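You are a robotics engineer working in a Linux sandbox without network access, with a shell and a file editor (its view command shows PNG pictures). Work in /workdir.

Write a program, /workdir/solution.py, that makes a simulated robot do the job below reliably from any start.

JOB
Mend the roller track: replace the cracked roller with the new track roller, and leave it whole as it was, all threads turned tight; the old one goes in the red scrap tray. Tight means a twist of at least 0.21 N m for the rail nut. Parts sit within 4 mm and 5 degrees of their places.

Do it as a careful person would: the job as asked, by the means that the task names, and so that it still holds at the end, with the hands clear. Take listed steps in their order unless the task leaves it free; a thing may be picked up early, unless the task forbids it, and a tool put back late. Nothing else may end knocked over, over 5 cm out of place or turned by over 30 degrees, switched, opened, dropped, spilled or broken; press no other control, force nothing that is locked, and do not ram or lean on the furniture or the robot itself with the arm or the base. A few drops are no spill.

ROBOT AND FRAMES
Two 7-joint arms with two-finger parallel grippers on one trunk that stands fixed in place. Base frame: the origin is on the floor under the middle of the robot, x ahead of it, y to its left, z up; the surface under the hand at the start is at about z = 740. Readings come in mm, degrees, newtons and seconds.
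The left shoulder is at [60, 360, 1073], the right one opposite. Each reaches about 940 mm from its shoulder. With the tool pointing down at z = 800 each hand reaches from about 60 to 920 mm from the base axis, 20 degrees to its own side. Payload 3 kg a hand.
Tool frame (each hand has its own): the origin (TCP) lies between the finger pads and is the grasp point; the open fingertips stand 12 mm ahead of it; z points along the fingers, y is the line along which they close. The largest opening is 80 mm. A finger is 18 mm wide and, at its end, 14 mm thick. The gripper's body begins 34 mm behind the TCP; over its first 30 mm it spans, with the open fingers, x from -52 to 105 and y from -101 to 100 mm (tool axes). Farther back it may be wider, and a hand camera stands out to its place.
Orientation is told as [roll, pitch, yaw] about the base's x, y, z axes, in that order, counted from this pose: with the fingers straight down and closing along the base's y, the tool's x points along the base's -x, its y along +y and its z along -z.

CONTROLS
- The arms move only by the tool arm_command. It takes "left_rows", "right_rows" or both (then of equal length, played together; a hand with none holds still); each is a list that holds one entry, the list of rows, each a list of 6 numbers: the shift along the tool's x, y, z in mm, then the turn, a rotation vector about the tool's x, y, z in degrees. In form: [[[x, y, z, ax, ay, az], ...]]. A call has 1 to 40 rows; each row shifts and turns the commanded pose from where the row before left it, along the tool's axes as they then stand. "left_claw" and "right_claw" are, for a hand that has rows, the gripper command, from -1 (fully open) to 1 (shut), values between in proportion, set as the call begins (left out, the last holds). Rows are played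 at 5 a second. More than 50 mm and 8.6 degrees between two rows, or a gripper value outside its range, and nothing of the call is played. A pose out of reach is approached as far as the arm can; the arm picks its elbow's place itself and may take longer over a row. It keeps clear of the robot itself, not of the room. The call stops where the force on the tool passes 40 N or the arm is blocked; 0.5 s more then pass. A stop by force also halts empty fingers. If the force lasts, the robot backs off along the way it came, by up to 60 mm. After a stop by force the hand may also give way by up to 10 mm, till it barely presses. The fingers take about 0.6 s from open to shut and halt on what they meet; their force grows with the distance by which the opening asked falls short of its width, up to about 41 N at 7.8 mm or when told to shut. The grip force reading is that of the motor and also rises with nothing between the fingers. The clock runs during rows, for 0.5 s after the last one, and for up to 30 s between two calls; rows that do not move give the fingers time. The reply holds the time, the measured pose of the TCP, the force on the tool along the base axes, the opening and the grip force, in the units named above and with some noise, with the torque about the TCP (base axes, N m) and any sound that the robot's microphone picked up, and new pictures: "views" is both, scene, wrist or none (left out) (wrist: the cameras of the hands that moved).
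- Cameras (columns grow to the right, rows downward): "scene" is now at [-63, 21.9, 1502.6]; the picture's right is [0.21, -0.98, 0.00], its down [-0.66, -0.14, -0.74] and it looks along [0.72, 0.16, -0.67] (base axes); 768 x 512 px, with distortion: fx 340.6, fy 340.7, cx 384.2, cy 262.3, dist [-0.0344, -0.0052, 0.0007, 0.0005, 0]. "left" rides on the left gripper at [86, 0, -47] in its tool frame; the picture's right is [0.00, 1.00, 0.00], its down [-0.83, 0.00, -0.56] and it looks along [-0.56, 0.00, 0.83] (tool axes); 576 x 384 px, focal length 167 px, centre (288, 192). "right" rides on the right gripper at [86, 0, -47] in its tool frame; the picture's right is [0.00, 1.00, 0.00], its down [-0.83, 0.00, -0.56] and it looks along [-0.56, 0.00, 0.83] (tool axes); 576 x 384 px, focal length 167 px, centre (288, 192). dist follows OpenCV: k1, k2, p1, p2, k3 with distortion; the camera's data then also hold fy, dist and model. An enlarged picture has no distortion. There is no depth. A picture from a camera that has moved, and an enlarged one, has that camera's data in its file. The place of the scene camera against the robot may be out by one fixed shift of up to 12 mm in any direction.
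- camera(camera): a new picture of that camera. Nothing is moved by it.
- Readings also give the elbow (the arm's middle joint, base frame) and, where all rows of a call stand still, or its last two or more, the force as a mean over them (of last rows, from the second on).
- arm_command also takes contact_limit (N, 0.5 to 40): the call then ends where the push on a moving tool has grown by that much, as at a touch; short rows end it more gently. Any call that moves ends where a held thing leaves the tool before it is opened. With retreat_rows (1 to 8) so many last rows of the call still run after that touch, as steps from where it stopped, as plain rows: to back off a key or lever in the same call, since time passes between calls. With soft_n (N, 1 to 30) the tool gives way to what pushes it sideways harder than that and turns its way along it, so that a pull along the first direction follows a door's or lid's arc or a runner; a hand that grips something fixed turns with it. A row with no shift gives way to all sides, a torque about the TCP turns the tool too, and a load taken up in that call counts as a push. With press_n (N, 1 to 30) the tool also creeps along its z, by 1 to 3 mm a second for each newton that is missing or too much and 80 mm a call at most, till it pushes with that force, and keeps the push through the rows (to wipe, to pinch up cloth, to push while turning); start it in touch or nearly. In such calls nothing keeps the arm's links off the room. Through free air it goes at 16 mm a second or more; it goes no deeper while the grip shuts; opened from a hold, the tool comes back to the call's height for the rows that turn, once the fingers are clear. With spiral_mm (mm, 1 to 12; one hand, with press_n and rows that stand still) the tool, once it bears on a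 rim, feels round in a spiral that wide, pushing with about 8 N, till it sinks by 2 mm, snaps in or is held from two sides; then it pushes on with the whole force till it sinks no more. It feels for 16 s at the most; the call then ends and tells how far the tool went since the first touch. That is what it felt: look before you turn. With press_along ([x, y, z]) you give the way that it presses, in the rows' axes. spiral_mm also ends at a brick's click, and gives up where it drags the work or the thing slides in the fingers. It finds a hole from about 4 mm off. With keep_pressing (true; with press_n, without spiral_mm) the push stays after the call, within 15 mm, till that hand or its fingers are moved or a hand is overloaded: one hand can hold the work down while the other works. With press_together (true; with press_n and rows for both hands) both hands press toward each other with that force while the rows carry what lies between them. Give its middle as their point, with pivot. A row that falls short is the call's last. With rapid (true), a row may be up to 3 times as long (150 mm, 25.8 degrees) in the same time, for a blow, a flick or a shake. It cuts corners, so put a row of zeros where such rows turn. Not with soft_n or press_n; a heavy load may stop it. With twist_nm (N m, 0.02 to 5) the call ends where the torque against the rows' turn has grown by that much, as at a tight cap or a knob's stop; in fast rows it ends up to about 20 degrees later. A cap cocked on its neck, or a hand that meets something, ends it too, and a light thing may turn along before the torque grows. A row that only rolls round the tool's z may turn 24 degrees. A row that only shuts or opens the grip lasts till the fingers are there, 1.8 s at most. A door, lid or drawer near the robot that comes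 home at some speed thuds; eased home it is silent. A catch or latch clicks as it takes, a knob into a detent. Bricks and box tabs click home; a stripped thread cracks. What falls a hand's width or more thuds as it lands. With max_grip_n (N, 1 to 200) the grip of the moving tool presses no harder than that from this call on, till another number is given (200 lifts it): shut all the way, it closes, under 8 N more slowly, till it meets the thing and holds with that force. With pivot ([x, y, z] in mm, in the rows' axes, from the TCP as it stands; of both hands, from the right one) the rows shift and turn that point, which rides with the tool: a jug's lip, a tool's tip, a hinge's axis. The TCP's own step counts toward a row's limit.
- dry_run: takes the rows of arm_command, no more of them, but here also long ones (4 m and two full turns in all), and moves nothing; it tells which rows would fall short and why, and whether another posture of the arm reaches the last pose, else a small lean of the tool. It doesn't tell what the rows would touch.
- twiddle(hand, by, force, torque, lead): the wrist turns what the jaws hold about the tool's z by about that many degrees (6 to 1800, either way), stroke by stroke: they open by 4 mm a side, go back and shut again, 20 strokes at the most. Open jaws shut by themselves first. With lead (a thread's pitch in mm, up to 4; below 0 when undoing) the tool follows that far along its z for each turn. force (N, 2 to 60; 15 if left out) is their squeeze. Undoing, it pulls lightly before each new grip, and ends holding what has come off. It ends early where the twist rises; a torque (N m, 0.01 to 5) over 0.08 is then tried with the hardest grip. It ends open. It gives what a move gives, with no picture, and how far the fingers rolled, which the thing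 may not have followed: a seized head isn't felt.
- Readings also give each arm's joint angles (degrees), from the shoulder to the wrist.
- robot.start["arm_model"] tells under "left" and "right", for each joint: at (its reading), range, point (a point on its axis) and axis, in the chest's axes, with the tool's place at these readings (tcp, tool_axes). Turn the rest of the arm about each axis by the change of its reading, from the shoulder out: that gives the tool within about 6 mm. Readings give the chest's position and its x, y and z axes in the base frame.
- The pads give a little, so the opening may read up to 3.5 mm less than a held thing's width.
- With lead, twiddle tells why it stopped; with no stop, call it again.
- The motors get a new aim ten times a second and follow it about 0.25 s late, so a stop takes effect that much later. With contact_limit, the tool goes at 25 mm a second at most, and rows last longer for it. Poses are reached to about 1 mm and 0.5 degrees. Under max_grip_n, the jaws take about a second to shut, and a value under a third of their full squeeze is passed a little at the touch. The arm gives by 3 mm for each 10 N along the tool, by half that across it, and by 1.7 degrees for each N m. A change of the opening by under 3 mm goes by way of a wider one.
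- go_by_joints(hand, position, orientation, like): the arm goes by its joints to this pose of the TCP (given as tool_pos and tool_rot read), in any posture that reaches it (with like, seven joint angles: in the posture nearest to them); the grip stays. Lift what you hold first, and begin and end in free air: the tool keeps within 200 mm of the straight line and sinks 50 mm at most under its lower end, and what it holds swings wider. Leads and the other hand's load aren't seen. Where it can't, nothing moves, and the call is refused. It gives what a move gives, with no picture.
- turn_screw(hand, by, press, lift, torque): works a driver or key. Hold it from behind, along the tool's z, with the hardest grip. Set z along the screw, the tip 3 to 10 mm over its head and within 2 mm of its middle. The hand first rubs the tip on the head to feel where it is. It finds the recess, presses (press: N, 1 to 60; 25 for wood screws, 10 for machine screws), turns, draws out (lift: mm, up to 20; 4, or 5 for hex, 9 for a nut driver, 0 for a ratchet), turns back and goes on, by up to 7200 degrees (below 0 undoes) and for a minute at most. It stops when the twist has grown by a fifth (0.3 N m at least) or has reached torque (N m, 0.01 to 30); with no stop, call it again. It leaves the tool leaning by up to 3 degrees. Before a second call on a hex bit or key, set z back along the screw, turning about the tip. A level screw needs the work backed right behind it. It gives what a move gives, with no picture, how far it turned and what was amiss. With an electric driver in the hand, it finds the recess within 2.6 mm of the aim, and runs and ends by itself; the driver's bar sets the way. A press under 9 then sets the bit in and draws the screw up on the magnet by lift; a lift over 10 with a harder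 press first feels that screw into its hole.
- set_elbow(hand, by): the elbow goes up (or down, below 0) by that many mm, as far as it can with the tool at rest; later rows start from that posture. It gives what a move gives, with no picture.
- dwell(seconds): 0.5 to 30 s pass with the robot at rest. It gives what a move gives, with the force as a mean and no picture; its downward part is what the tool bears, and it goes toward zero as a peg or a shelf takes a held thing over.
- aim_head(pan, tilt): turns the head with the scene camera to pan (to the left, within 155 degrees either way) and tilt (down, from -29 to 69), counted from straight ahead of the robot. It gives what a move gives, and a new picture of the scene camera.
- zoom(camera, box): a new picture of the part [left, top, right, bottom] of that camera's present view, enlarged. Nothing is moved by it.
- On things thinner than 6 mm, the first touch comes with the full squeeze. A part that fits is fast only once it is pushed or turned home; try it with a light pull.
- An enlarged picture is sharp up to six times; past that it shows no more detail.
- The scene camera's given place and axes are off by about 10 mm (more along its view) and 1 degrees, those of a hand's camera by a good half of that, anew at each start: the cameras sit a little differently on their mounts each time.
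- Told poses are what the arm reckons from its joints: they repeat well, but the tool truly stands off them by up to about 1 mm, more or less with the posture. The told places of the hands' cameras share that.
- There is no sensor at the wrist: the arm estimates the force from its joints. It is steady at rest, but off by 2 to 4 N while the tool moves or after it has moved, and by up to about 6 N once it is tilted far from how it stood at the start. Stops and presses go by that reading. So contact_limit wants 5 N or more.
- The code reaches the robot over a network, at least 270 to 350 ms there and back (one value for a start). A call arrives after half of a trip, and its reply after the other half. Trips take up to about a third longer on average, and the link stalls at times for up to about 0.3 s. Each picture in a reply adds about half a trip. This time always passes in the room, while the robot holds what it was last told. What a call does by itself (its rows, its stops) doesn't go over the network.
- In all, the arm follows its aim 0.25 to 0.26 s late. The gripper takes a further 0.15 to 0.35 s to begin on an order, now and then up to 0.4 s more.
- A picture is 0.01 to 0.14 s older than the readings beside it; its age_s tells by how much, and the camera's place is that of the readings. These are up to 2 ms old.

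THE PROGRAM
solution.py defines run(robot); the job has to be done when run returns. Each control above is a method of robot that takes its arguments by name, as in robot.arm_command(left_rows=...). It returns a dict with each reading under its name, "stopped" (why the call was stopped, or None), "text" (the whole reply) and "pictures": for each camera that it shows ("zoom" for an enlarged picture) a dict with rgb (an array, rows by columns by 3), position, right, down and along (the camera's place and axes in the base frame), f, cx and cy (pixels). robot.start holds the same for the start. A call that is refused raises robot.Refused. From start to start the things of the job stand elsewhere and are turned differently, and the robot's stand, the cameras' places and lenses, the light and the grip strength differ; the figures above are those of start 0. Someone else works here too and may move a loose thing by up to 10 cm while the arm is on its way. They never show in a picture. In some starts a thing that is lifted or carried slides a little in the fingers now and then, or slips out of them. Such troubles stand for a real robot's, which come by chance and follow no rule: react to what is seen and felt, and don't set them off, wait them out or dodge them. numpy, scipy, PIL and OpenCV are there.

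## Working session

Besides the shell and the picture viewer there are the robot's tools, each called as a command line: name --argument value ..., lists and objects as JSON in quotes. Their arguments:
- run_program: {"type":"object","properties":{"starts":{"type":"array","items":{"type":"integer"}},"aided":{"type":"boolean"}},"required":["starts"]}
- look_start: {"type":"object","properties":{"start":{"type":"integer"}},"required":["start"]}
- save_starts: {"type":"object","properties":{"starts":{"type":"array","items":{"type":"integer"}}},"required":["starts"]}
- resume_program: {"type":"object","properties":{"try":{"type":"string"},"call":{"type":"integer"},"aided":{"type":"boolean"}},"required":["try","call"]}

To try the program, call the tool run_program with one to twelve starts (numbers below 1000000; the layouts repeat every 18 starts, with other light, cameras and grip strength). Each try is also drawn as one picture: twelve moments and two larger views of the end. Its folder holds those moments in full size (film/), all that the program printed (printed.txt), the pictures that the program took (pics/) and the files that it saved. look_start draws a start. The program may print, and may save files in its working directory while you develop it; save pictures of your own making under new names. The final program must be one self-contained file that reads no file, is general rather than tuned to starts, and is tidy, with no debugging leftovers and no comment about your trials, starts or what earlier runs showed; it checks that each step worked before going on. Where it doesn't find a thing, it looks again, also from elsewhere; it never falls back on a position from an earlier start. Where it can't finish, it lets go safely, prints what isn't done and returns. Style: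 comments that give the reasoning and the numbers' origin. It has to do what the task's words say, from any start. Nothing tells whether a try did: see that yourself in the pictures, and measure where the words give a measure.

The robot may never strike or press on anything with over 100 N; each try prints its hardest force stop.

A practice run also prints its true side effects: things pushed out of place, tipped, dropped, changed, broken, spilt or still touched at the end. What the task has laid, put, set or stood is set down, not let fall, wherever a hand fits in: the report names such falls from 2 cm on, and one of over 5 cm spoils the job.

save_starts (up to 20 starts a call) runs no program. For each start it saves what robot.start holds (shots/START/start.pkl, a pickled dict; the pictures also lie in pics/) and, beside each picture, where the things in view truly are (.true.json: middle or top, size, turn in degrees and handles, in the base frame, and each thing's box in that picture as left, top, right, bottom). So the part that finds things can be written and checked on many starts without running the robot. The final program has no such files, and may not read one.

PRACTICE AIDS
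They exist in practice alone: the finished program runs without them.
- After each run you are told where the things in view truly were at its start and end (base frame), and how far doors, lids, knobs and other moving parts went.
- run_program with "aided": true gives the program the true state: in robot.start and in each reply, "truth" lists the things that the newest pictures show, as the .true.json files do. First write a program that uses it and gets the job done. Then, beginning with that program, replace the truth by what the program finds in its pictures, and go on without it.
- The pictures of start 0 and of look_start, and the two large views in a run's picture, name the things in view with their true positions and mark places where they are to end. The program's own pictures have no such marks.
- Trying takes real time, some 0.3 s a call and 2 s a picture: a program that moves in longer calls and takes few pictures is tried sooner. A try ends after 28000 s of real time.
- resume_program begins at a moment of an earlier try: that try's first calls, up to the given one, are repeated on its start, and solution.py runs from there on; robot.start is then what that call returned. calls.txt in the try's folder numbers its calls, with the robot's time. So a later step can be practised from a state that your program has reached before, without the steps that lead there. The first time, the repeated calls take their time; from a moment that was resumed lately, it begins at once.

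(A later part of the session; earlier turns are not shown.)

View /workdir/dev/m0.png

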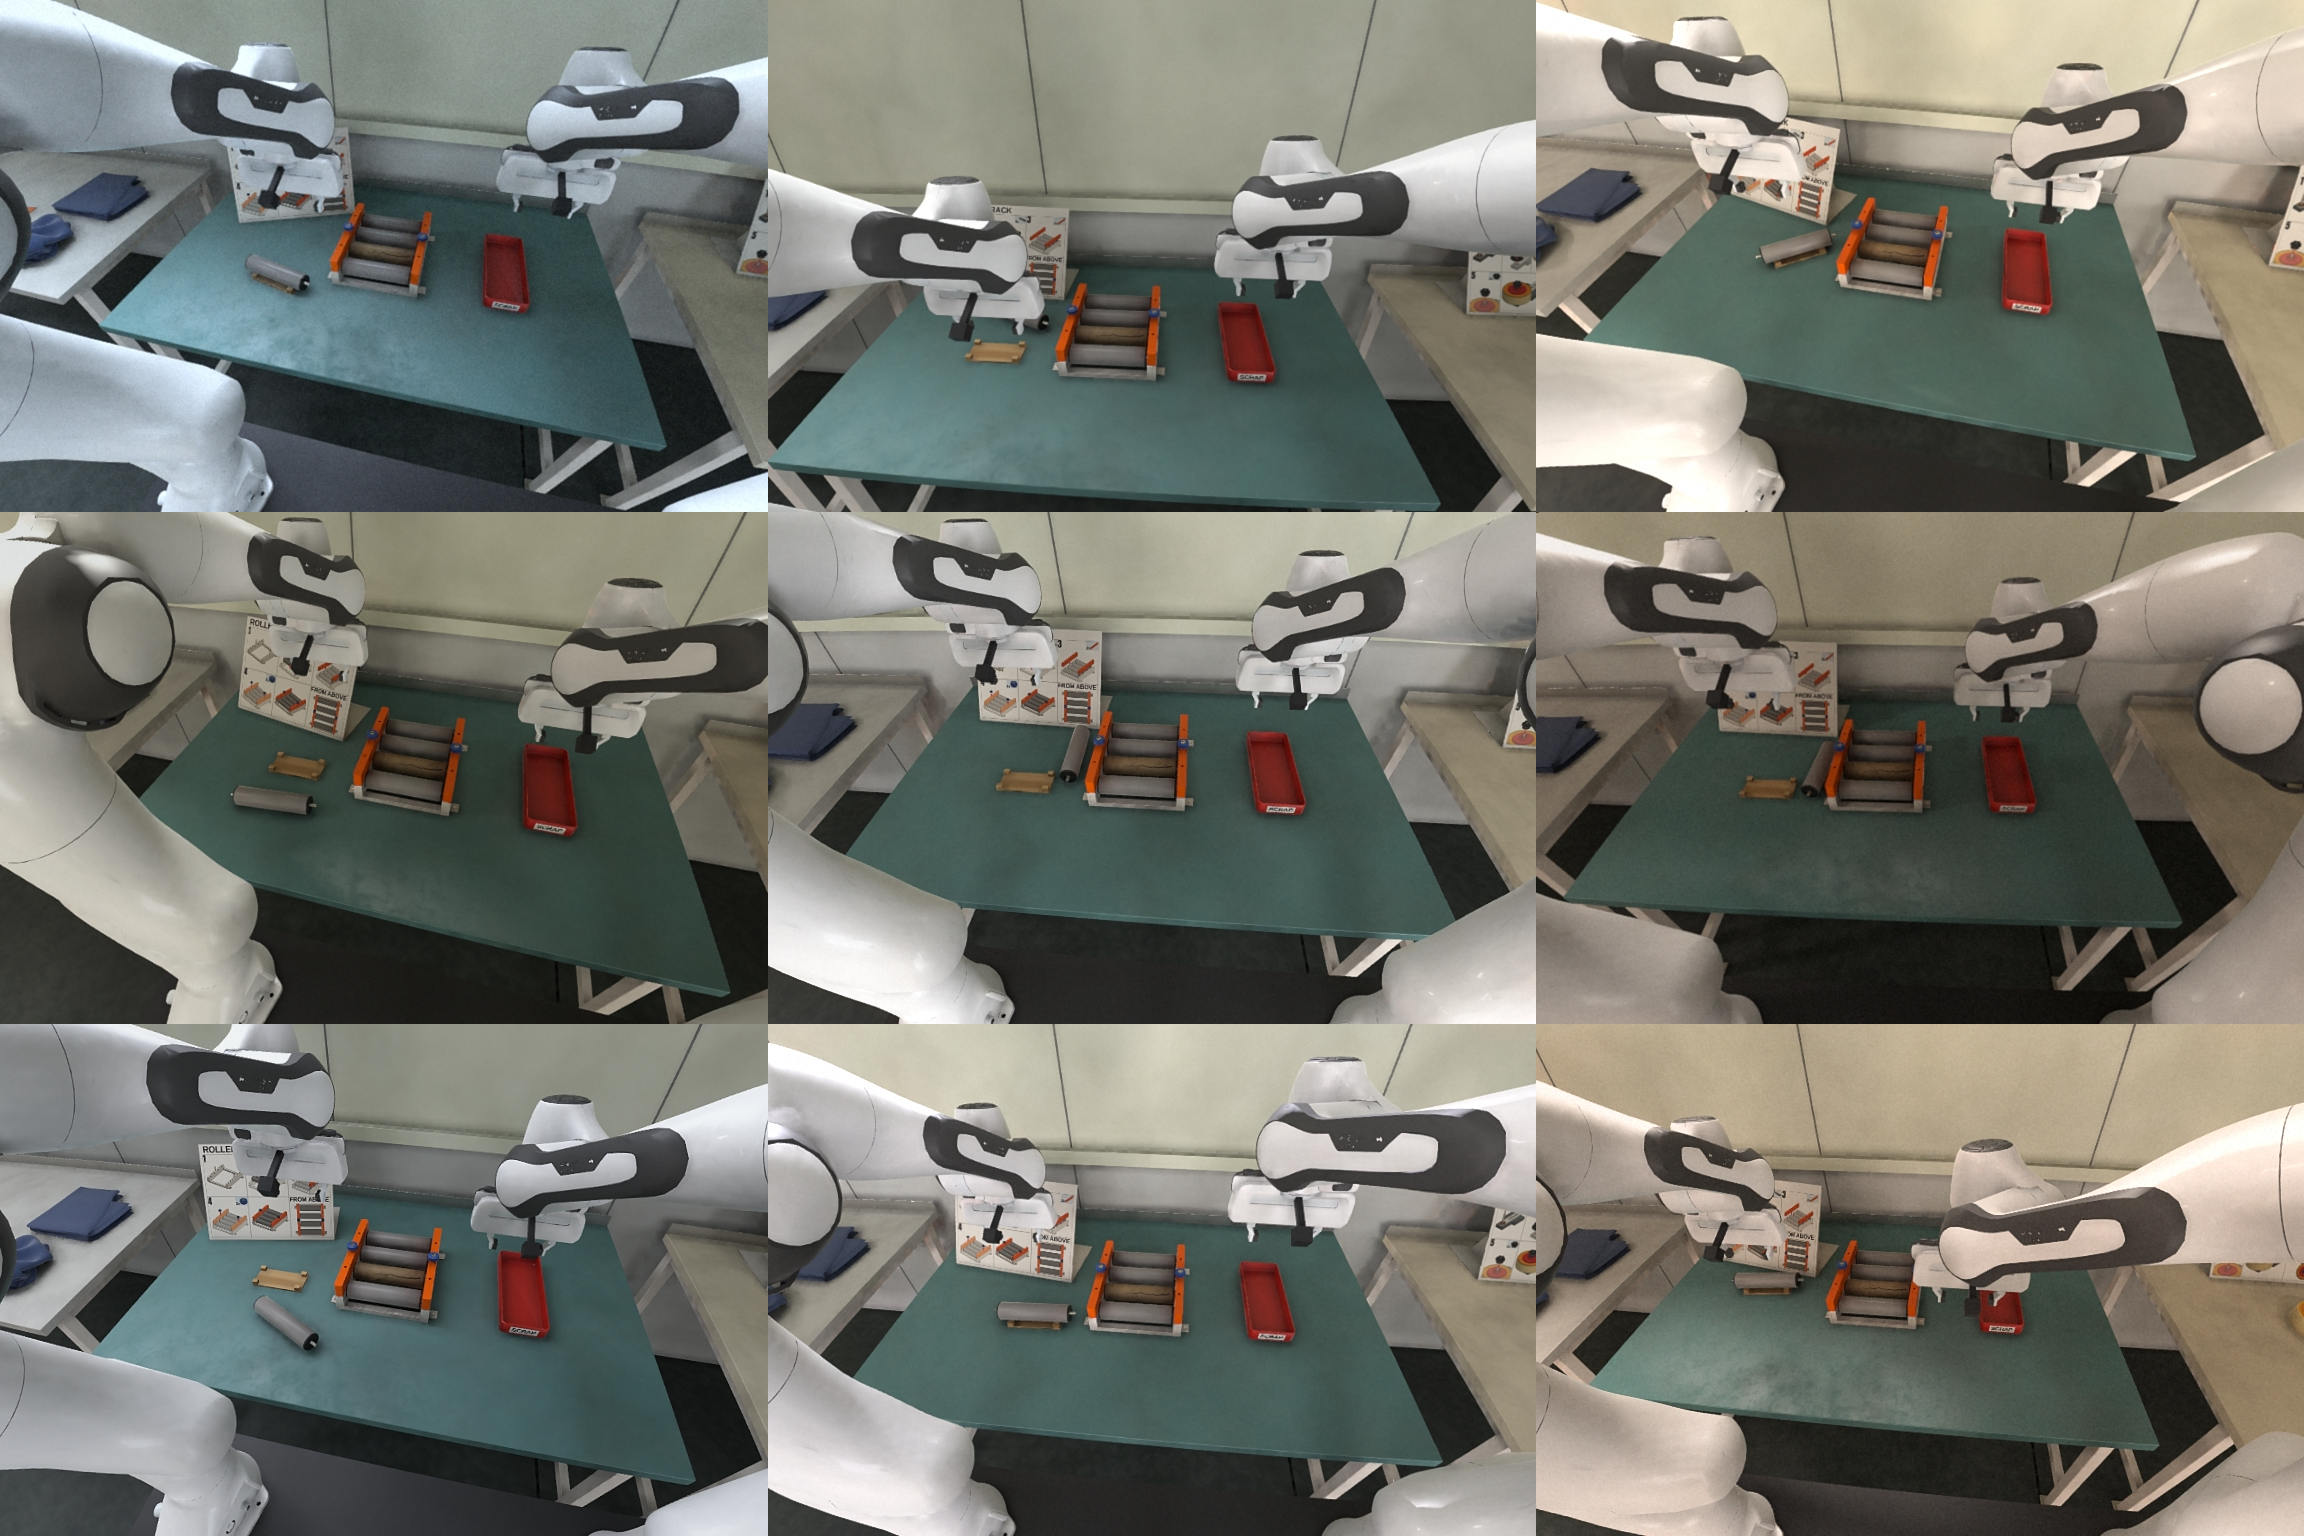

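View /workdir/dev/m1.png

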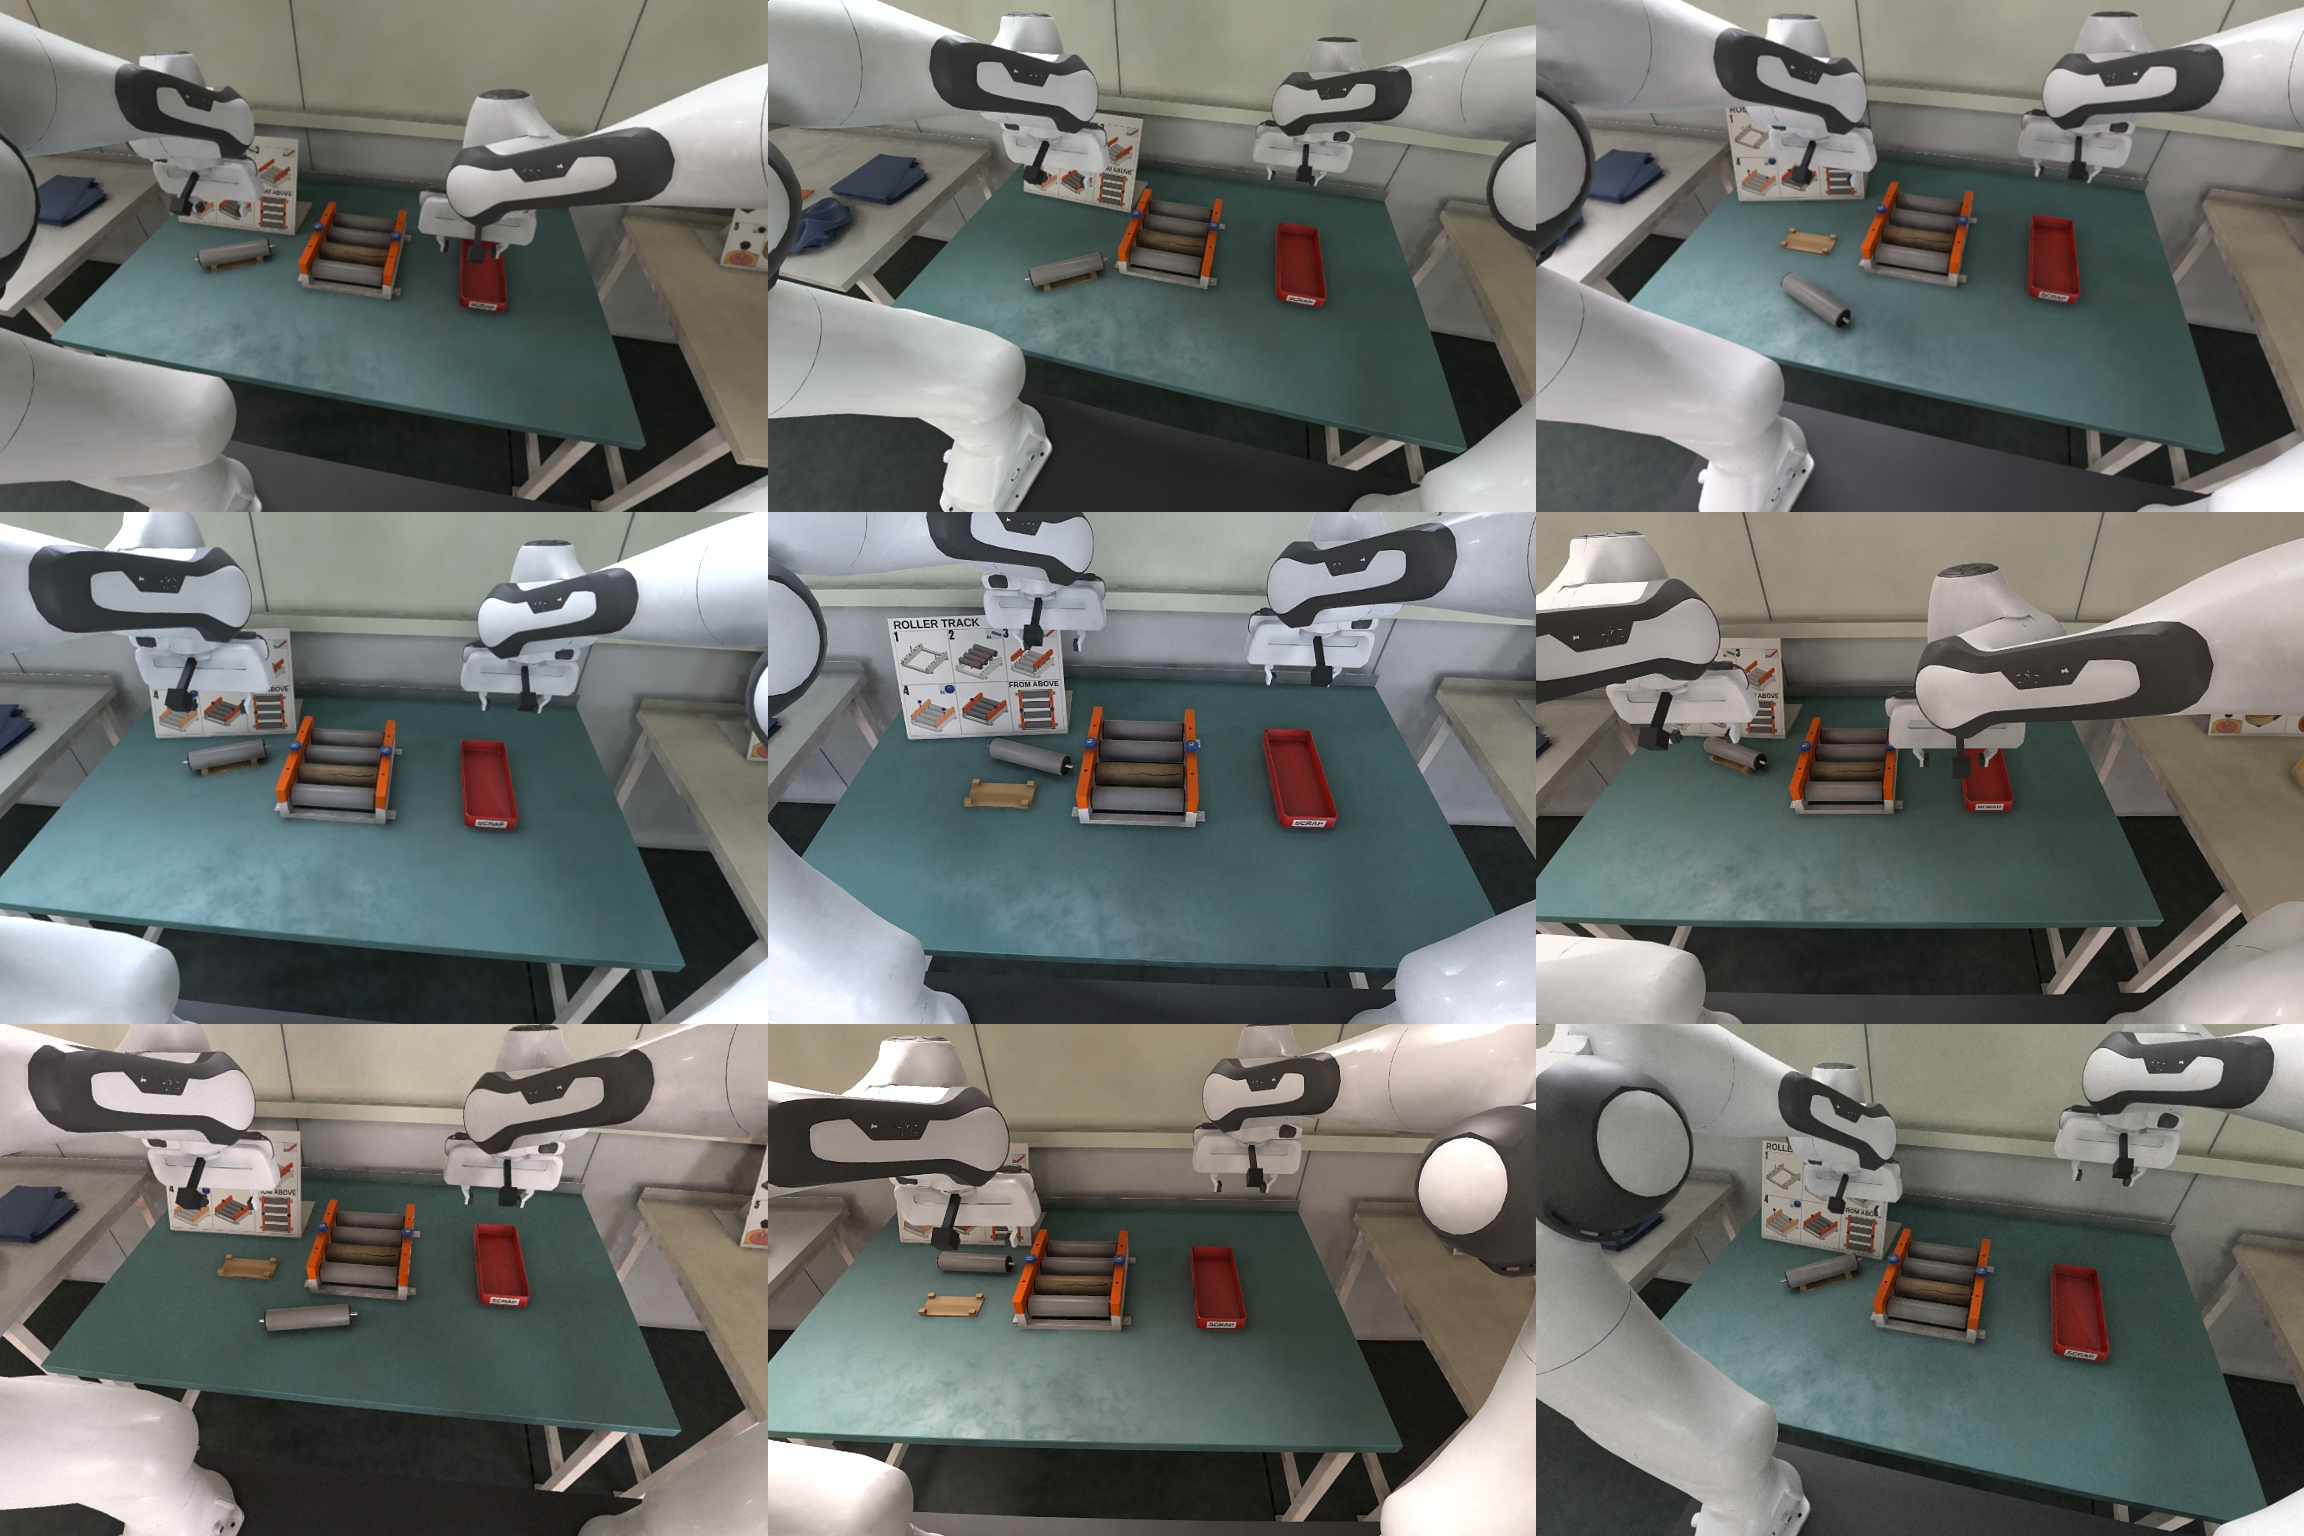

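```bash
cd /workdir && cat > dev/base.py <<'E'
import numpy as np, cv2, pickle
from scipy.spatial.transform import Rotation as Rot
DOWN=np.diag([-1.,1.,-1.])
def orient(yaw=0,pitch=0,roll=0):
    return Rot.from_euler('xyz',[roll,pitch,yaw],degrees=True).as_matrix()@DOWN
class Bot:
    def __init__(s,robot):
        s.r=robot; s.last=robot.start; s.n=0
    def call(s,name,**k):
        out=getattr(s.r,name)(**k)
        if 'left_tool_pos' in out: s.last=out
        return out
    def pose(s,h):
        r=s.last[h+'_tool_rot']
        return np.array(s.last[h+'_tool_pos'],float),orient(r[2],r[1],r[0])
    def rows(s,h,pts,step=40,turn=8):
        p,R=s.pose(h); rows=[]
        for q,Q in pts:
            q=np.array(q,float)
            if Q is None: Q=R
            rv=Rot.from_matrix(R.T@Q).as_rotvec()
            n=max(1,int(np.ceil(np.linalg.norm(q-p)/step)),int(np.ceil(np.degrees(np.linalg.norm(rv))/turn)))
            d=(q-p)/n
            for i in range(n):
                rows.append([float(x) for x in np.r_[R.T@d,np.degrees(rv/n)]])
                R=R@Rot.from_rotvec(rv/n).as_matrix()
            p=q
        return rows
    def path(s,h,pts,claw=None,step=40,turn=8,hold=0,**k):
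        rows=s.rows(h,pts,step,turn)+[[0.]*6]*hold
        for i in range(0,len(rows),40):
            a={h+'_rows':[rows[i:i+40]]}
            if claw is not None: a[h+'_claw']=claw
            out=s.call('arm_command',**a,**k)
            if out['stopped']: break
        s.show(h,'to %s'%np.round(pts[-1][0],1))
        return out
    def go(s,h,p,R=None,**k): return s.path(h,[(p,R)],**k)
    def grip(s,h,w,**k):
        c=1 if w<=0 else 1-w/40
        out=s.call('arm_command',**{h+'_rows':[[[0.]*6]*k.pop('n',3)],h+'_claw':c},**k); s.show(h,'grip %s'%w); return out
    def show(s,h,tag=''):
        o=s.last
        print(f"[{o['clock']:.1f}] {h} {tag}: pos {o[h+'_tool_pos']} rot {o[h+'_tool_rot']} F {o[h+'_contact_force']} T {o[h+'_wrist_torque']} w {o[h+'_width']} g {o[h+'_finger_force']} stop {o['stopped']}",o.get('sound',''))
    def snap(s,cam,name,box=None):
        out=s.call('camera',camera=cam) if box is None else s.call('zoom',camera=cam,box=[int(b) for b in box])
        pic=out['pictures']['zoom' if box is not None else cam]
        pickle.dump(dict(pic=pic,truth=out.get('truth'),last={k:v for k,v in s.last.items() if k not in('pictures',)}),open(name+'.pkl','wb'))
        cv2.imwrite(name+'.png',pic['rgb'][...,::-1])
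        return pic
def proj(c,P):
    d=np.asarray(P,float)-c['position']; z=d@c['along']
    return np.stack([c['cx']+c['f']*(d@c['right'])/z,c['cy']+c['f']*(d@c['down'])/z],-1)
E
cat > dev/e1.py <<'E'
def run(robot):
    b=Bot(robot)
    p=b.snap('scene','leaflet',[110,95,320,235]); print({k:(v if k!='rgb' else v.shape) for k,v in p.items()})
    b.snap('scene','track',[280,185,475,315])
    b.snap('scene','l1',[120,115,240,195])
    b.snap('scene','l2',[190,115,310,195])
    b.go('left',[640,165,900],orient(0))
    print(b.last['text'])
    b.snap('left','a1')
    p=b.snap('left','a1z',[198,110,378,230]); print({k:(v if k!='rgb' else v.shape) for k,v in p.items()})
    p=b.snap('left','a1f',[0,0,576,384]); print({k:(v if k!='rgb' else v.shape) for k,v in p.items()})
    b.go('left',[600,130,900],orient(-90))
    b.snap('left','a2')
    b.go('left',[600,150,880],orient(90))
    b.snap('left','a3')
    b.go('left',[500,100,880],orient(0))
    b.snap('left','a4')
E
cat dev/base.py dev/e1.py > solution.py
```

```text
(no output)
```

run_program --starts '[13]' --aided true

```text
start 13: the program ran to its end; ended at 19 s after 14 calls; force stops 0; side effects: none; picture: runs/002_start13/film.png
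truly, at the start (base frame, mm): track roller middle [528.0, 50.0, 785.0], turned -90.0 degrees; track roller middle [669.0, 325.0, 765.0], turned 74.0 degrees; track roller middle [678.0, 50.0, 785.0], turned -90.0 degrees; track roller middle [753.0, 50.0, 785.0], turned -90.0 degrees; guide rail middle [640.0, 165.0, 810.0], turned -90.0 degrees; guide rail middle [640.0, -65.0, 810.0], turned -90.0 degrees; rail nut middle [640.0, 165.0, 839.0], turned -90.0 degrees; rail nut middle [640.0, -65.0, 839.0], turned -90.0 degrees; cracked roller middle [603.0, 50.0, 785.0], turned -90.0 degrees; red scrap tray top [640.0, -320.0, 745.0], turned -90.0 degrees; red scrap tray middle [640.0, -320.0, 760.0], turned -90.0 degrees; roller rest middle [560.0, 370.0, 749.0], turned -90.0 degrees; leaflet middle [858.0, 470.0, 873.0], turned -84.0 degrees
truly, at the end (base frame, mm): track roller middle [528.0, 50.0, 785.0], turned -90.0 degrees; track roller middle [669.0, 325.0, 765.0], turned 74.0 degrees; track roller middle [678.0, 50.0, 785.0], turned -90.0 degrees; track roller middle [753.0, 50.0, 785.0], turned -90.0 degrees; guide rail middle [640.0, 165.0, 810.0], turned -90.0 degrees; guide rail middle [640.0, -65.0, 810.0], turned -90.0 degrees; rail nut middle [640.0, 165.0, 839.0], turned -90.0 degrees; rail nut middle [640.0, -65.0, 839.0], turned -90.0 degrees; cracked roller middle [603.0, 50.0, 785.0], turned -90.0 degrees; red scrap tray top [640.0, -320.0, 745.0], turned -90.0 degrees; roller rest middle [560.0, 370.0, 749.0], turned -90.0 degrees; red scrap tray middle [640.0, -320.0, 760.0], turned -90.0 degrees
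{'position': array([ -64.6,    1.5, 1496.3]), 'right': array([ 0.0152, -0.9999,  0.    ]), 'down': array([-0.7182, -0.0109, -0.6958]), 'along': array([ 0.6957,  0.0106, -0.7183]), 'f': 1544.2, 'cx': 996.2, 'cy': 608.5, 'age_s': 0.085, 'rgb': (512, 768, 3)}
[4.1] left to [640 165 900]: pos [639.1, 165.4, 900.2] rot [0.0, -0.1, -0.3] F [0.6, 4.1, 0.7] T [-0.39, 0.0, 0.05] w 80.0 g 0.0 stop None 
clock: 4.1
left_tool_pos: [639.1, 165.4, 900.2]
left_tool_rot: [0.0, -0.1, -0.3]
left_contact_force: [0.6, 4.1, 0.7]
left_wrist_torque: [-0.39, 0.0, 0.05]
left_width: 80.0
left_finger_force: 0.0
left_joint angles: [12.6, 23.3, 6.2, 113.7, -3.7, 43.1, 20.7]
left_elbow: [254.0, 306.9, 1331.1]
right_tool_pos: [571.0, -233.5, 1075.4]
right_tool_rot: [0.0, 0.0, -0.1]
right_contact_force: [1.3, -2.1, -0.5]
right_wrist_torque: [0.14, 0.17, 0.05]
right_width: 80.0
right_finger_force: 0.1
right_joint angles: [8.9, -3.7, 4.9, 122.3, 0.4, 61.4, 13.7]
right_elbow: [120.0, -343.0, 1394.0]
left joints allow a turn about the tool's z of: [260.0, -130.0]
chest position: [-0.3, -0.1, 1073.0]
chest axes: [[1.0, 0.0, 0.0002], [0.0, 1.0, 0.0], [-0.0002, 0.0, 1.0]]
head pan, tilt: [0.9, 45.9]
{'position': array([553.5, 165.7, 946.6]), 'right': array([3.7e-03, 1.0e+00, 2.0e-04]), 'down': array([ 0.8262, -0.0032,  0.5634]), 'along': array([ 0.5634, -0.0019, -0.8262]), 'f': 533.4, 'cx': 288.0, 'cy': 262.4, 'age_s': 0.091, 'rgb': (384, 576, 3)}
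{'position': array([553.5, 165.7, 946.6]), 'right': array([3.7e-03, 1.0e+00, 3.0e-04]), 'down': array([ 0.8262, -0.0033,  0.5633]), 'along': array([ 0.5633, -0.0019, -0.8262]), 'f': 166.7, 'cx': 288.0, 'cy': 192.0, 'age_s': 0.077, 'rgb': (384, 576, 3)}
[8.9] left to [600 130 900]: pos [600.5, 129.6, 899.5] rot [0.0, 0.2, -89.8] F [2.9, 0.9, -1.4] T [-0.12, 0.29, -0.03] w 80.0 g 0.1 stop None 
[14.8] left to [600 150 880]: pos [600.7, 150.1, 881.0] rot [0.1, 0.2, 90.4] F [2.5, 3.0, 0.8] T [-0.3, 0.23, 0.03] w 80.0 g 0.0 stop None 
[18.7] left to [500 100 880]: pos [499.4, 100.2, 879.7] rot [0.1, 0.0, -0.3] F [2.2, 3.6, 0.8] T [-0.49, 0.3, 0.1] w 80.0 g 0.0 stop None
```

```bash
cd /workdir && ls -R runs/002_start13 | head -70; cat runs/002_start13/calls.txt | cut -c1-200; cat > dev/mont.py <<'E'
import sys
from PIL import Image
# usage: mont.py out cols scale files...
out,cols,sc=sys.argv[1],int(sys.argv[2]),float(sys.argv[3])
ims=[Image.open(f).convert('RGB') for f in sys.argv[4:]]
ims=[i.resize((int(i.width*sc),int(i.height*sc)),Image.LANCZOS) for i in ims]
w=max(i.width for i in ims);h=max(i.height for i in ims)
W=Image.new('RGB',(w*cols,h*((len(ims)+cols-1)//cols)))
for n,i in enumerate(ims): W.paste(i,((n%cols)*w,(n//cols)*h))
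W.save(out)
E
cd runs/002_start13; python3 ../../dev/mont.py /workdir/dev/v.png 2 1 leaflet.png track.png l1.png l2.png;  python3 ../../dev/mont.py /workdir/dev/w.png 3 1 a1.png a1z.png a2.png a3.png a4.png
```

```text
runs/002_start13:
a1.pkl
a1.png
a1f.pkl
a1f.png
a1z.pkl
a1z.png
a2.pkl
a2.png
a3.pkl
a3.png
a4.pkl
a4.png
calls.txt
film
film.png
l1.pkl
l1.png
l2.pkl
l2.png
leaflet.pkl
leaflet.png
pics
printed.txt
solution.py
track.pkl
track.png

runs/002_start13/film:
00_0s.png
01_0s.png
02_5s.png
03_5s.png
04_5s.png
05_5s.png
06_15s.png
07_15s.png
08_15s.png
09_15s.png
10_19s.png
11_19s.png

runs/002_start13/pics:
000_left.json
000_left.png
000_right.json
000_right.png
000_scene.json
000_scene.png
001_zoom.json
001_zoom.png
002_zoom.json
002_zoom.png
003_zoom.json
003_zoom.png
004_zoom.json
004_zoom.png
006_left.json
006_left.png
007_zoom.json
007_zoom.png
008_zoom.json
008_zoom.png
011_left.json
011_left.png
014_left.json
014_left.png
016_left.json
016_left.png
1 0.2 s zoom
2 0.7 s zoom
3 1.3 s zoom
4 1.8 s zoom
5 4.1 s arm_command
6 4.4 s camera
7 4.9 s zoom
8 5.5 s zoom
9 8.9 s arm_command
10 9.2 s camera
11 14.8 s arm_command
12 15.1 s camera
13 18.7 s arm_command
14 19.0 s camera
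```

View /workdir/dev/v.png

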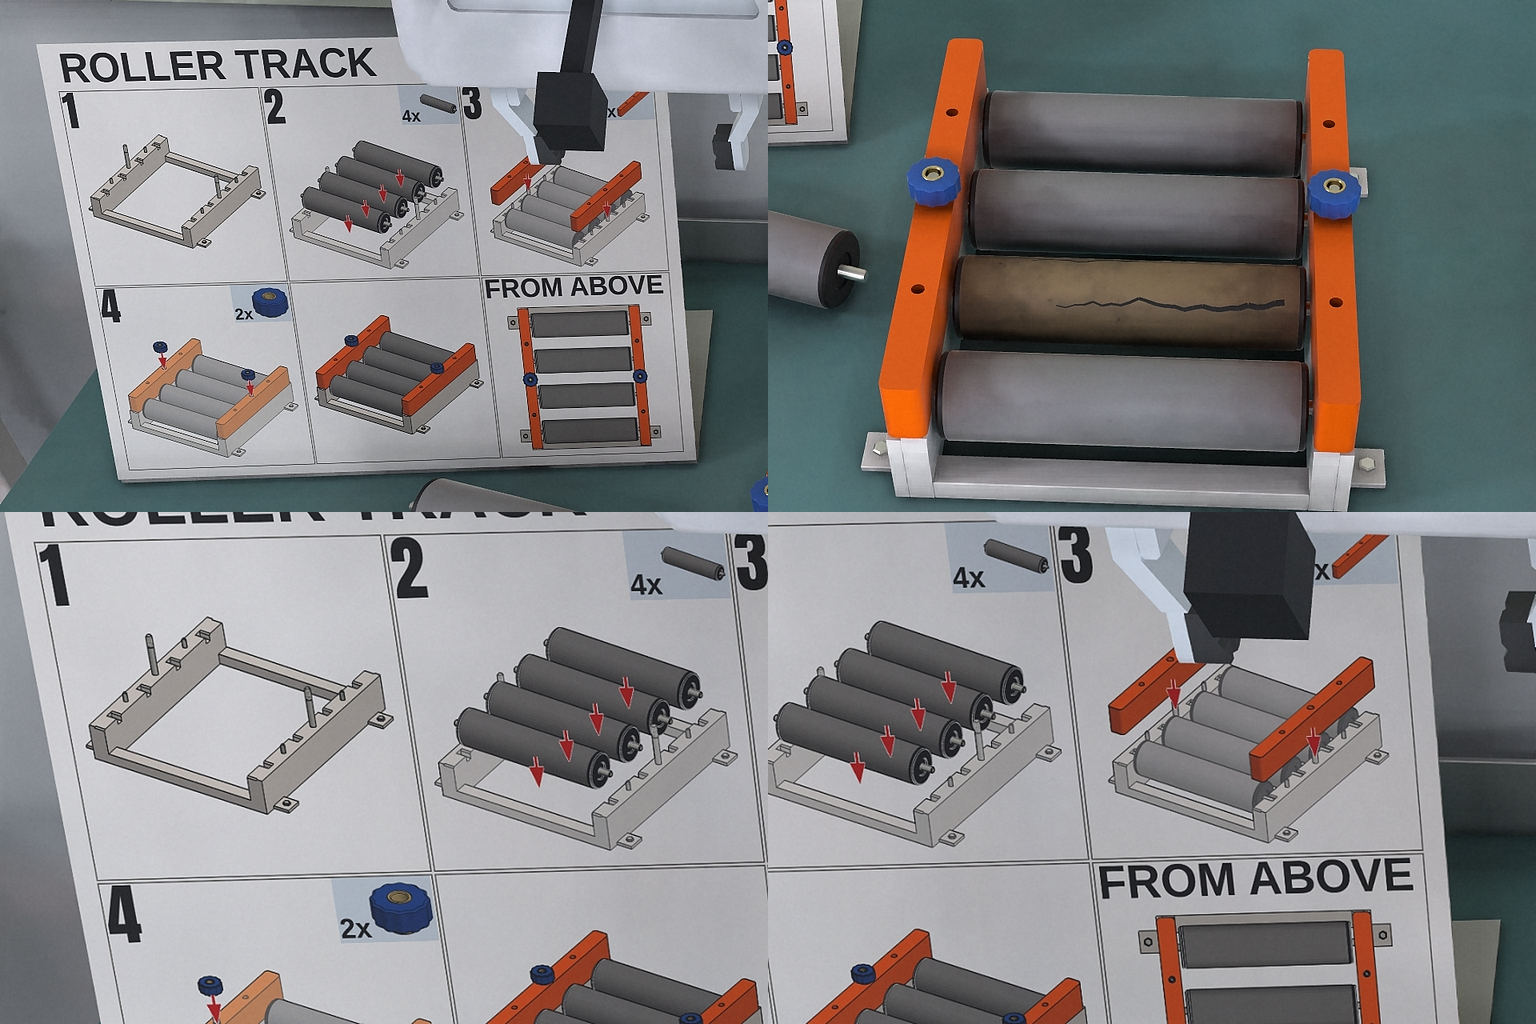

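View /workdir/dev/w.png

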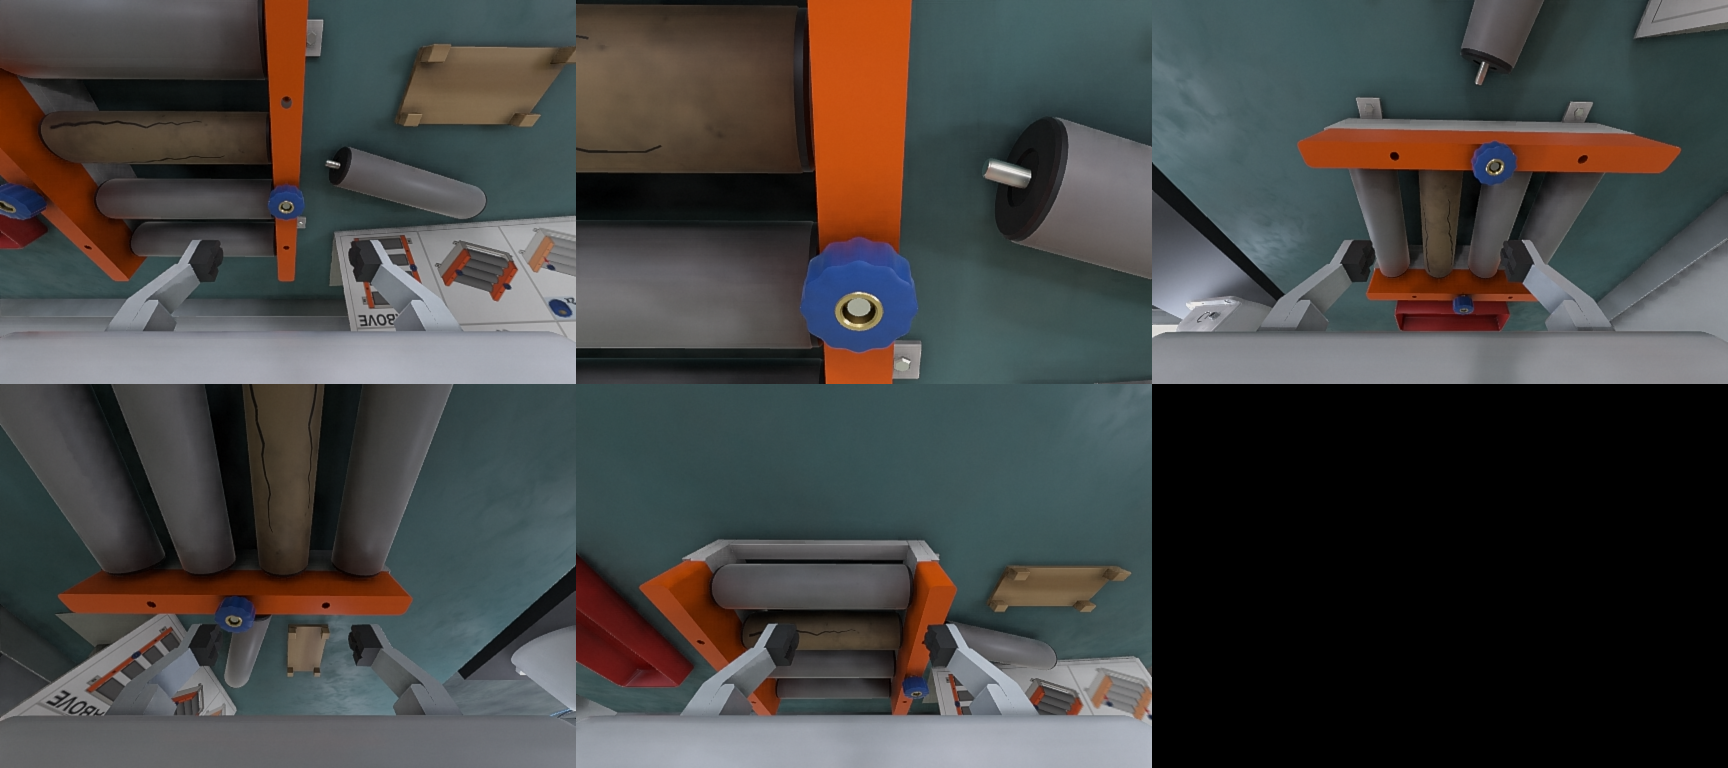

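```bash
cd /workdir && cat >> dev/base.py <<'E'
def tr(b,names,cam='scene'):
    o=b.call('camera',camera=cam)
    t=o['truth']; t=t['things'] if isinstance(t,dict) else t
    out=[x for x in t if x['name'] in names and 'centre' in x]
    print('   TRUTH',[(x['name'],x['centre'],x['yaw'],x['tilt']) for x in out]); return out
def extra(o):
    skip=('clock','left_','right_','chest','head')
    print('   TEXT',[l for l in o['text'].split('\n') if not l.startswith(skip)], [k for k in o if not k.startswith(skip)])
E
cat > dev/e2.py <<'E'
def run(robot):
    b=Bot(robot); h='left'
    print(type(robot.start['truth']))
    b.go(h,[640,165,880],orient(0),claw=1-46/40)
    b.go(h,[640,165,880],orient(0))
    b.go(h,[640,165,844],orient(0),contact_limit=8)
    b.snap(h,'n0')
    b.grip(h,0,max_grip_n=15,n=6)
    b.snap(h,'n1',[198,190,378,310])
    for i in range(6):
        o=b.call('twiddle',hand=h,by=-360,force=20,lead=-1.5); b.show(h,'tw'); extra(o)
        tr(b,['rail nut'],h)
        if o[h+'_width']<32: break
    b.snap(h,'n2',[198,190,378,310])
E
cat dev/base.py dev/e2.py > solution.py
```

```text
(no output)
```

run_program --starts '[13]' --aided true

```text
start 13: the program ran to its end; ended at 242 s after 19 calls; force stops 0; side effects: none; picture: runs/003_start13/film.png
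truly, at the start (base frame, mm): track roller middle [528.0, 50.0, 785.0], turned -90.0 degrees; track roller middle [669.0, 325.0, 765.0], turned 74.0 degrees; track roller middle [678.0, 50.0, 785.0], turned -90.0 degrees; track roller middle [753.0, 50.0, 785.0], turned -90.0 degrees; guide rail middle [640.0, 165.0, 810.0], turned -90.0 degrees; guide rail middle [640.0, -65.0, 810.0], turned -90.0 degrees; rail nut middle [640.0, 165.0, 839.0], turned -90.0 degrees; rail nut middle [640.0, -65.0, 839.0], turned -90.0 degrees; cracked roller middle [603.0, 50.0, 785.0], turned -90.0 degrees; red scrap tray top [640.0, -320.0, 745.0], turned -90.0 degrees; red scrap tray middle [640.0, -320.0, 760.0], turned -90.0 degrees; roller rest middle [560.0, 370.0, 749.0], turned -90.0 degrees; leaflet middle [858.0, 470.0, 873.0], turned -84.0 degrees
truly, at the end (base frame, mm): track roller middle [528.0, 50.0, 785.0], turned -90.0 degrees; track roller middle [669.0, 325.0, 765.0], turned 74.0 degrees; track roller middle [678.0, 50.0, 785.0], turned -90.0 degrees; track roller middle [753.0, 50.0, 785.0], turned -90.0 degrees; guide rail middle [640.0, 165.0, 810.0], turned -90.0 degrees; guide rail middle [640.0, -65.0, 810.0], turned -90.0 degrees; rail nut middle [640.0, 165.0, 846.0], turned -90.0 degrees; rail nut middle [640.0, -65.0, 839.0], turned -90.0 degrees; cracked roller middle [603.0, 50.0, 785.0], turned -90.0 degrees; red scrap tray top [640.0, -320.0, 745.0], turned -90.0 degrees; roller rest middle [560.0, 370.0, 749.0], turned -90.0 degrees; red scrap tray middle [640.0, -320.0, 760.0], turned -90.0 degrees; leaflet middle [858.0, 470.0, 873.0], turned -84.0 degrees
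0]: pos [640.0, 164.3, 880.9] rot [0.0, -0.1, 0.3] F [0.8, 3.8, -0.5] T [-0.19, 0.09, -0.09] w 46.0 g 0.1 stop None 
[5.4] left to [640 165 844]: pos [639.7, 165.5, 843.7] rot [0.0, -0.1, 0.2] F [0.6, 2.9, 0.4] T [-0.42, 0.02, 0.01] w 46.0 g 0.1 stop None 
[9.3] left grip 0: pos [639.6, 165.6, 843.4] rot [0.0, -0.1, 0.1] F [0.8, 2.5, 1.3] T [-0.32, 0.05, 0.08] w 29.6 g 12.4 stop None 
[46.7] left tw: pos [640.6, 165.4, 844.2] rot [-0.1, 0.4, -0.1] F [1.1, 1.7, -1.0] T [-0.14, 0.29, -0.03] w 45.6 g 0.1 stop None 
   TEXT ['fingers rolled: -360.0', 'strokes: 4'] ['stopped', 'text', 'fingers rolled', 'strokes', 'truth', 'pictures']
   TRUTH [('rail nut', [640.0, 165.0, 840.0], -90.0, 0), ('rail nut', [640.0, -65.0, 839.0], -90.0, 0)]
[85.4] left tw: pos [641.0, 165.6, 844.9] rot [-0.6, 0.2, 0.1] F [1.6, 3.0, -1.5] T [-0.37, 0.12, 0.05] w 45.6 g 0.0 stop None 
   TEXT ['fingers rolled: -360.0', 'strokes: 4'] ['stopped', 'text', 'fingers rolled', 'strokes', 'truth', 'pictures']
   TRUTH [('rail nut', [640.0, 165.0, 841.0], -91.0, 0), ('rail nut', [640.0, -65.0, 839.0], -90.0, 0)]
[123.9] left tw: pos [640.3, 165.4, 846.1] rot [-0.9, 0.3, 0.5] F [2.4, 4.6, -0.2] T [-0.61, 0.33, 0.07] w 45.6 g 0.0 stop None 
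   TEXT ['fingers rolled: -360.0', 'strokes: 4'] ['stopped', 'text', 'fingers rolled', 'strokes', 'truth', 'pictures']
   TRUTH [('rail nut', [640.0, 165.0, 843.0], -91.0, 0), ('rail nut', [640.0, -65.0, 839.0], -90.0, 0)]
[162.6] left tw: pos [640.7, 165.6, 847.7] rot [-1.4, 0.5, 0.8] F [1.6, 0.7, 0.4] T [-0.09, 0.06, 0.11] w 45.6 g 0.1 stop None 
   TEXT ['fingers rolled: -360.0', 'strokes: 4'] ['stopped', 'text', 'fingers rolled', 'strokes', 'truth', 'pictures']
   TRUTH [('rail nut', [640.0, 165.0, 844.0], -90.0, 0), ('rail nut', [640.0, -65.0, 839.0], -90.0, 0)]
[201.4] left tw: pos [640.6, 165.5, 849.0] rot [-1.8, 0.4, 1.2] F [0.5, 2.3, -1.2] T [-0.32, 0.09, -0.01] w 45.6 g 0.0 stop None 
   TEXT ['fingers rolled: -360.0', 'strokes: 4'] ['stopped', 'text', 'fingers rolled', 'strokes', 'truth', 'pictures']
   TRUTH [('rail nut', [640.0, 165.0, 845.0], -90.0, 0), ('rail nut', [640.0, -65.0, 839.0], -90.0, 0)]
[240.5] left tw: pos [640.5, 165.7, 851.1] rot [-2.5, 0.7, 1.9] F [0.8, 2.5, 1.0] T [-0.28, 0.14, -0.02] w 45.6 g 0.0 stop None 
   TEXT ['fingers rolled: -360.0', 'strokes: 4'] ['stopped', 'text', 'fingers rolled', 'strokes', 'truth', 'pictures']
   TRUTH [('rail nut', [640.0, 165.0, 846.0], -90.0, 0), ('rail nut', [640.0, -65.0, 839.0], -90.0, 0)]
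```

```bash
cd /workdir && cat > dev/e3.py <<'E'
import time
def run(robot):
    b=Bot(robot); h='left'
    b.last=robot.dwell(seconds=0.5)
    b.go(h,[640,165,851.5],orient(0))
    for i in range(8):
        t=time.time()
        o=b.call('twiddle',hand=h,by=-360,force=20,lead=-1.25); b.show(h,'tw'); extra(o); print(time.time()-t)
        tr(b,['rail nut'],h)
        if o[h+'_width']<32: break
    b.snap(h,'n2',[198,190,378,310])
    p,R=b.pose(h)
    b.go(h,p+[0,0,30])
    b.snap(h,'n3',[198,170,378,290])
    b.snap('scene','n4',[270,200,370,270])
    tr(b,['rail nut'],h)
E
cat dev/base.py dev/e3.py > solution.py
```

```text
(no output)
```

resume_program --try "003_start13" --call 19 --aided true

```text
start 13: the program ran to its end; ended at 256 s after 9 calls; force stops 0; side effects: rb nut0 is still touched; picture: runs/004_start13/film.png
truly, at the start (base frame, mm): track roller middle [528.0, 50.0, 785.0], turned -90.0 degrees; track roller middle [669.0, 325.0, 765.0], turned 74.0 degrees; track roller middle [678.0, 50.0, 785.0], turned -90.0 degrees; track roller middle [753.0, 50.0, 785.0], turned -90.0 degrees; guide rail middle [640.0, 165.0, 810.0], turned -90.0 degrees; guide rail middle [640.0, -65.0, 810.0], turned -90.0 degrees; rail nut middle [640.0, 165.0, 839.0], turned -90.0 degrees; rail nut middle [640.0, -65.0, 839.0], turned -90.0 degrees; cracked roller middle [603.0, 50.0, 785.0], turned -90.0 degrees; red scrap tray top [640.0, -320.0, 745.0], turned -90.0 degrees; red scrap tray middle [640.0, -320.0, 760.0], turned -90.0 degrees; roller rest middle [560.0, 370.0, 749.0], turned -90.0 degrees; leaflet middle [858.0, 470.0, 873.0], turned -84.0 degrees
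truly, at the end (base frame, mm): track roller middle [528.0, 50.0, 785.0], turned -90.0 degrees; track roller middle [669.0, 325.0, 765.0], turned 74.0 degrees; track roller middle [678.0, 50.0, 785.0], turned -90.0 degrees; track roller middle [753.0, 50.0, 785.0], turned -90.0 degrees; guide rail middle [640.0, 165.0, 810.0], turned -90.0 degrees; guide rail middle [640.0, -65.0, 810.0], turned -90.0 degrees; rail nut middle [640.0, 165.0, 881.0], turned 19.0 degrees; rail nut middle [640.0, -65.0, 839.0], turned -90.0 degrees; cracked roller middle [603.0, 50.0, 785.0], turned -90.0 degrees; red scrap tray top [640.0, -320.0, 745.0], turned -90.0 degrees; roller rest middle [560.0, 370.0, 749.0], turned -90.0 degrees; red scrap tray middle [640.0, -320.0, 760.0], turned -90.0 degrees; leaflet middle [858.0, 470.0, 873.0], turned -84.0 degrees
[243.9] left to [640.  165.  851.5]: pos [639.9, 164.8, 851.9] rot [0.2, -0.1, 0.3] F [1.7, 2.4, -1.3] T [-0.28, 0.18, 0.02] w 45.6 g 0.0 stop None 
[252.6] left tw: pos [640.0, 164.9, 857.3] rot [-0.4, -0.3, 109.9] F [1.6, 1.5, -1.1] T [-0.21, 0.07, 0.02] w 29.6 g 20.2 stop it has come off its thread and is still held 
   TEXT ['fingers rolled: -110.0', 'strokes: 2', 'stopped: it has come off its thread and is still held'] ['stopped', 'text', 'fingers rolled', 'strokes', 'truth', 'pictures']
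6.581019878387451
   TRUTH [('rail nut', [639.0, 165.0, 852.0], 19.0, 0), ('rail nut', [640.0, -65.0, 839.0], -90.0, 0)]
[254.7] left to [640.  164.9 887.3]: pos [640.3, 164.6, 886.6] rot [-0.4, -0.3, 109.8] F [0.9, 2.1, -0.5] T [-0.11, 0.19, 0.05] w 29.6 g 16.8 stop None 
   TRUTH [('rail nut', [640.0, 165.0, 881.0], 19.0, 0), ('rail nut', [640.0, -65.0, 839.0], -90.0, 0)]
```

```bash
cd /workdir; ls runs; cd runs/004*; python3 ../../dev/mont.py /workdir/dev/v.png 3 1 ../003_start13/n0.png ../003_start13/n1.png n2.png n3.png n4.png
```

```text
002_start13
003_start13
004_start13
```

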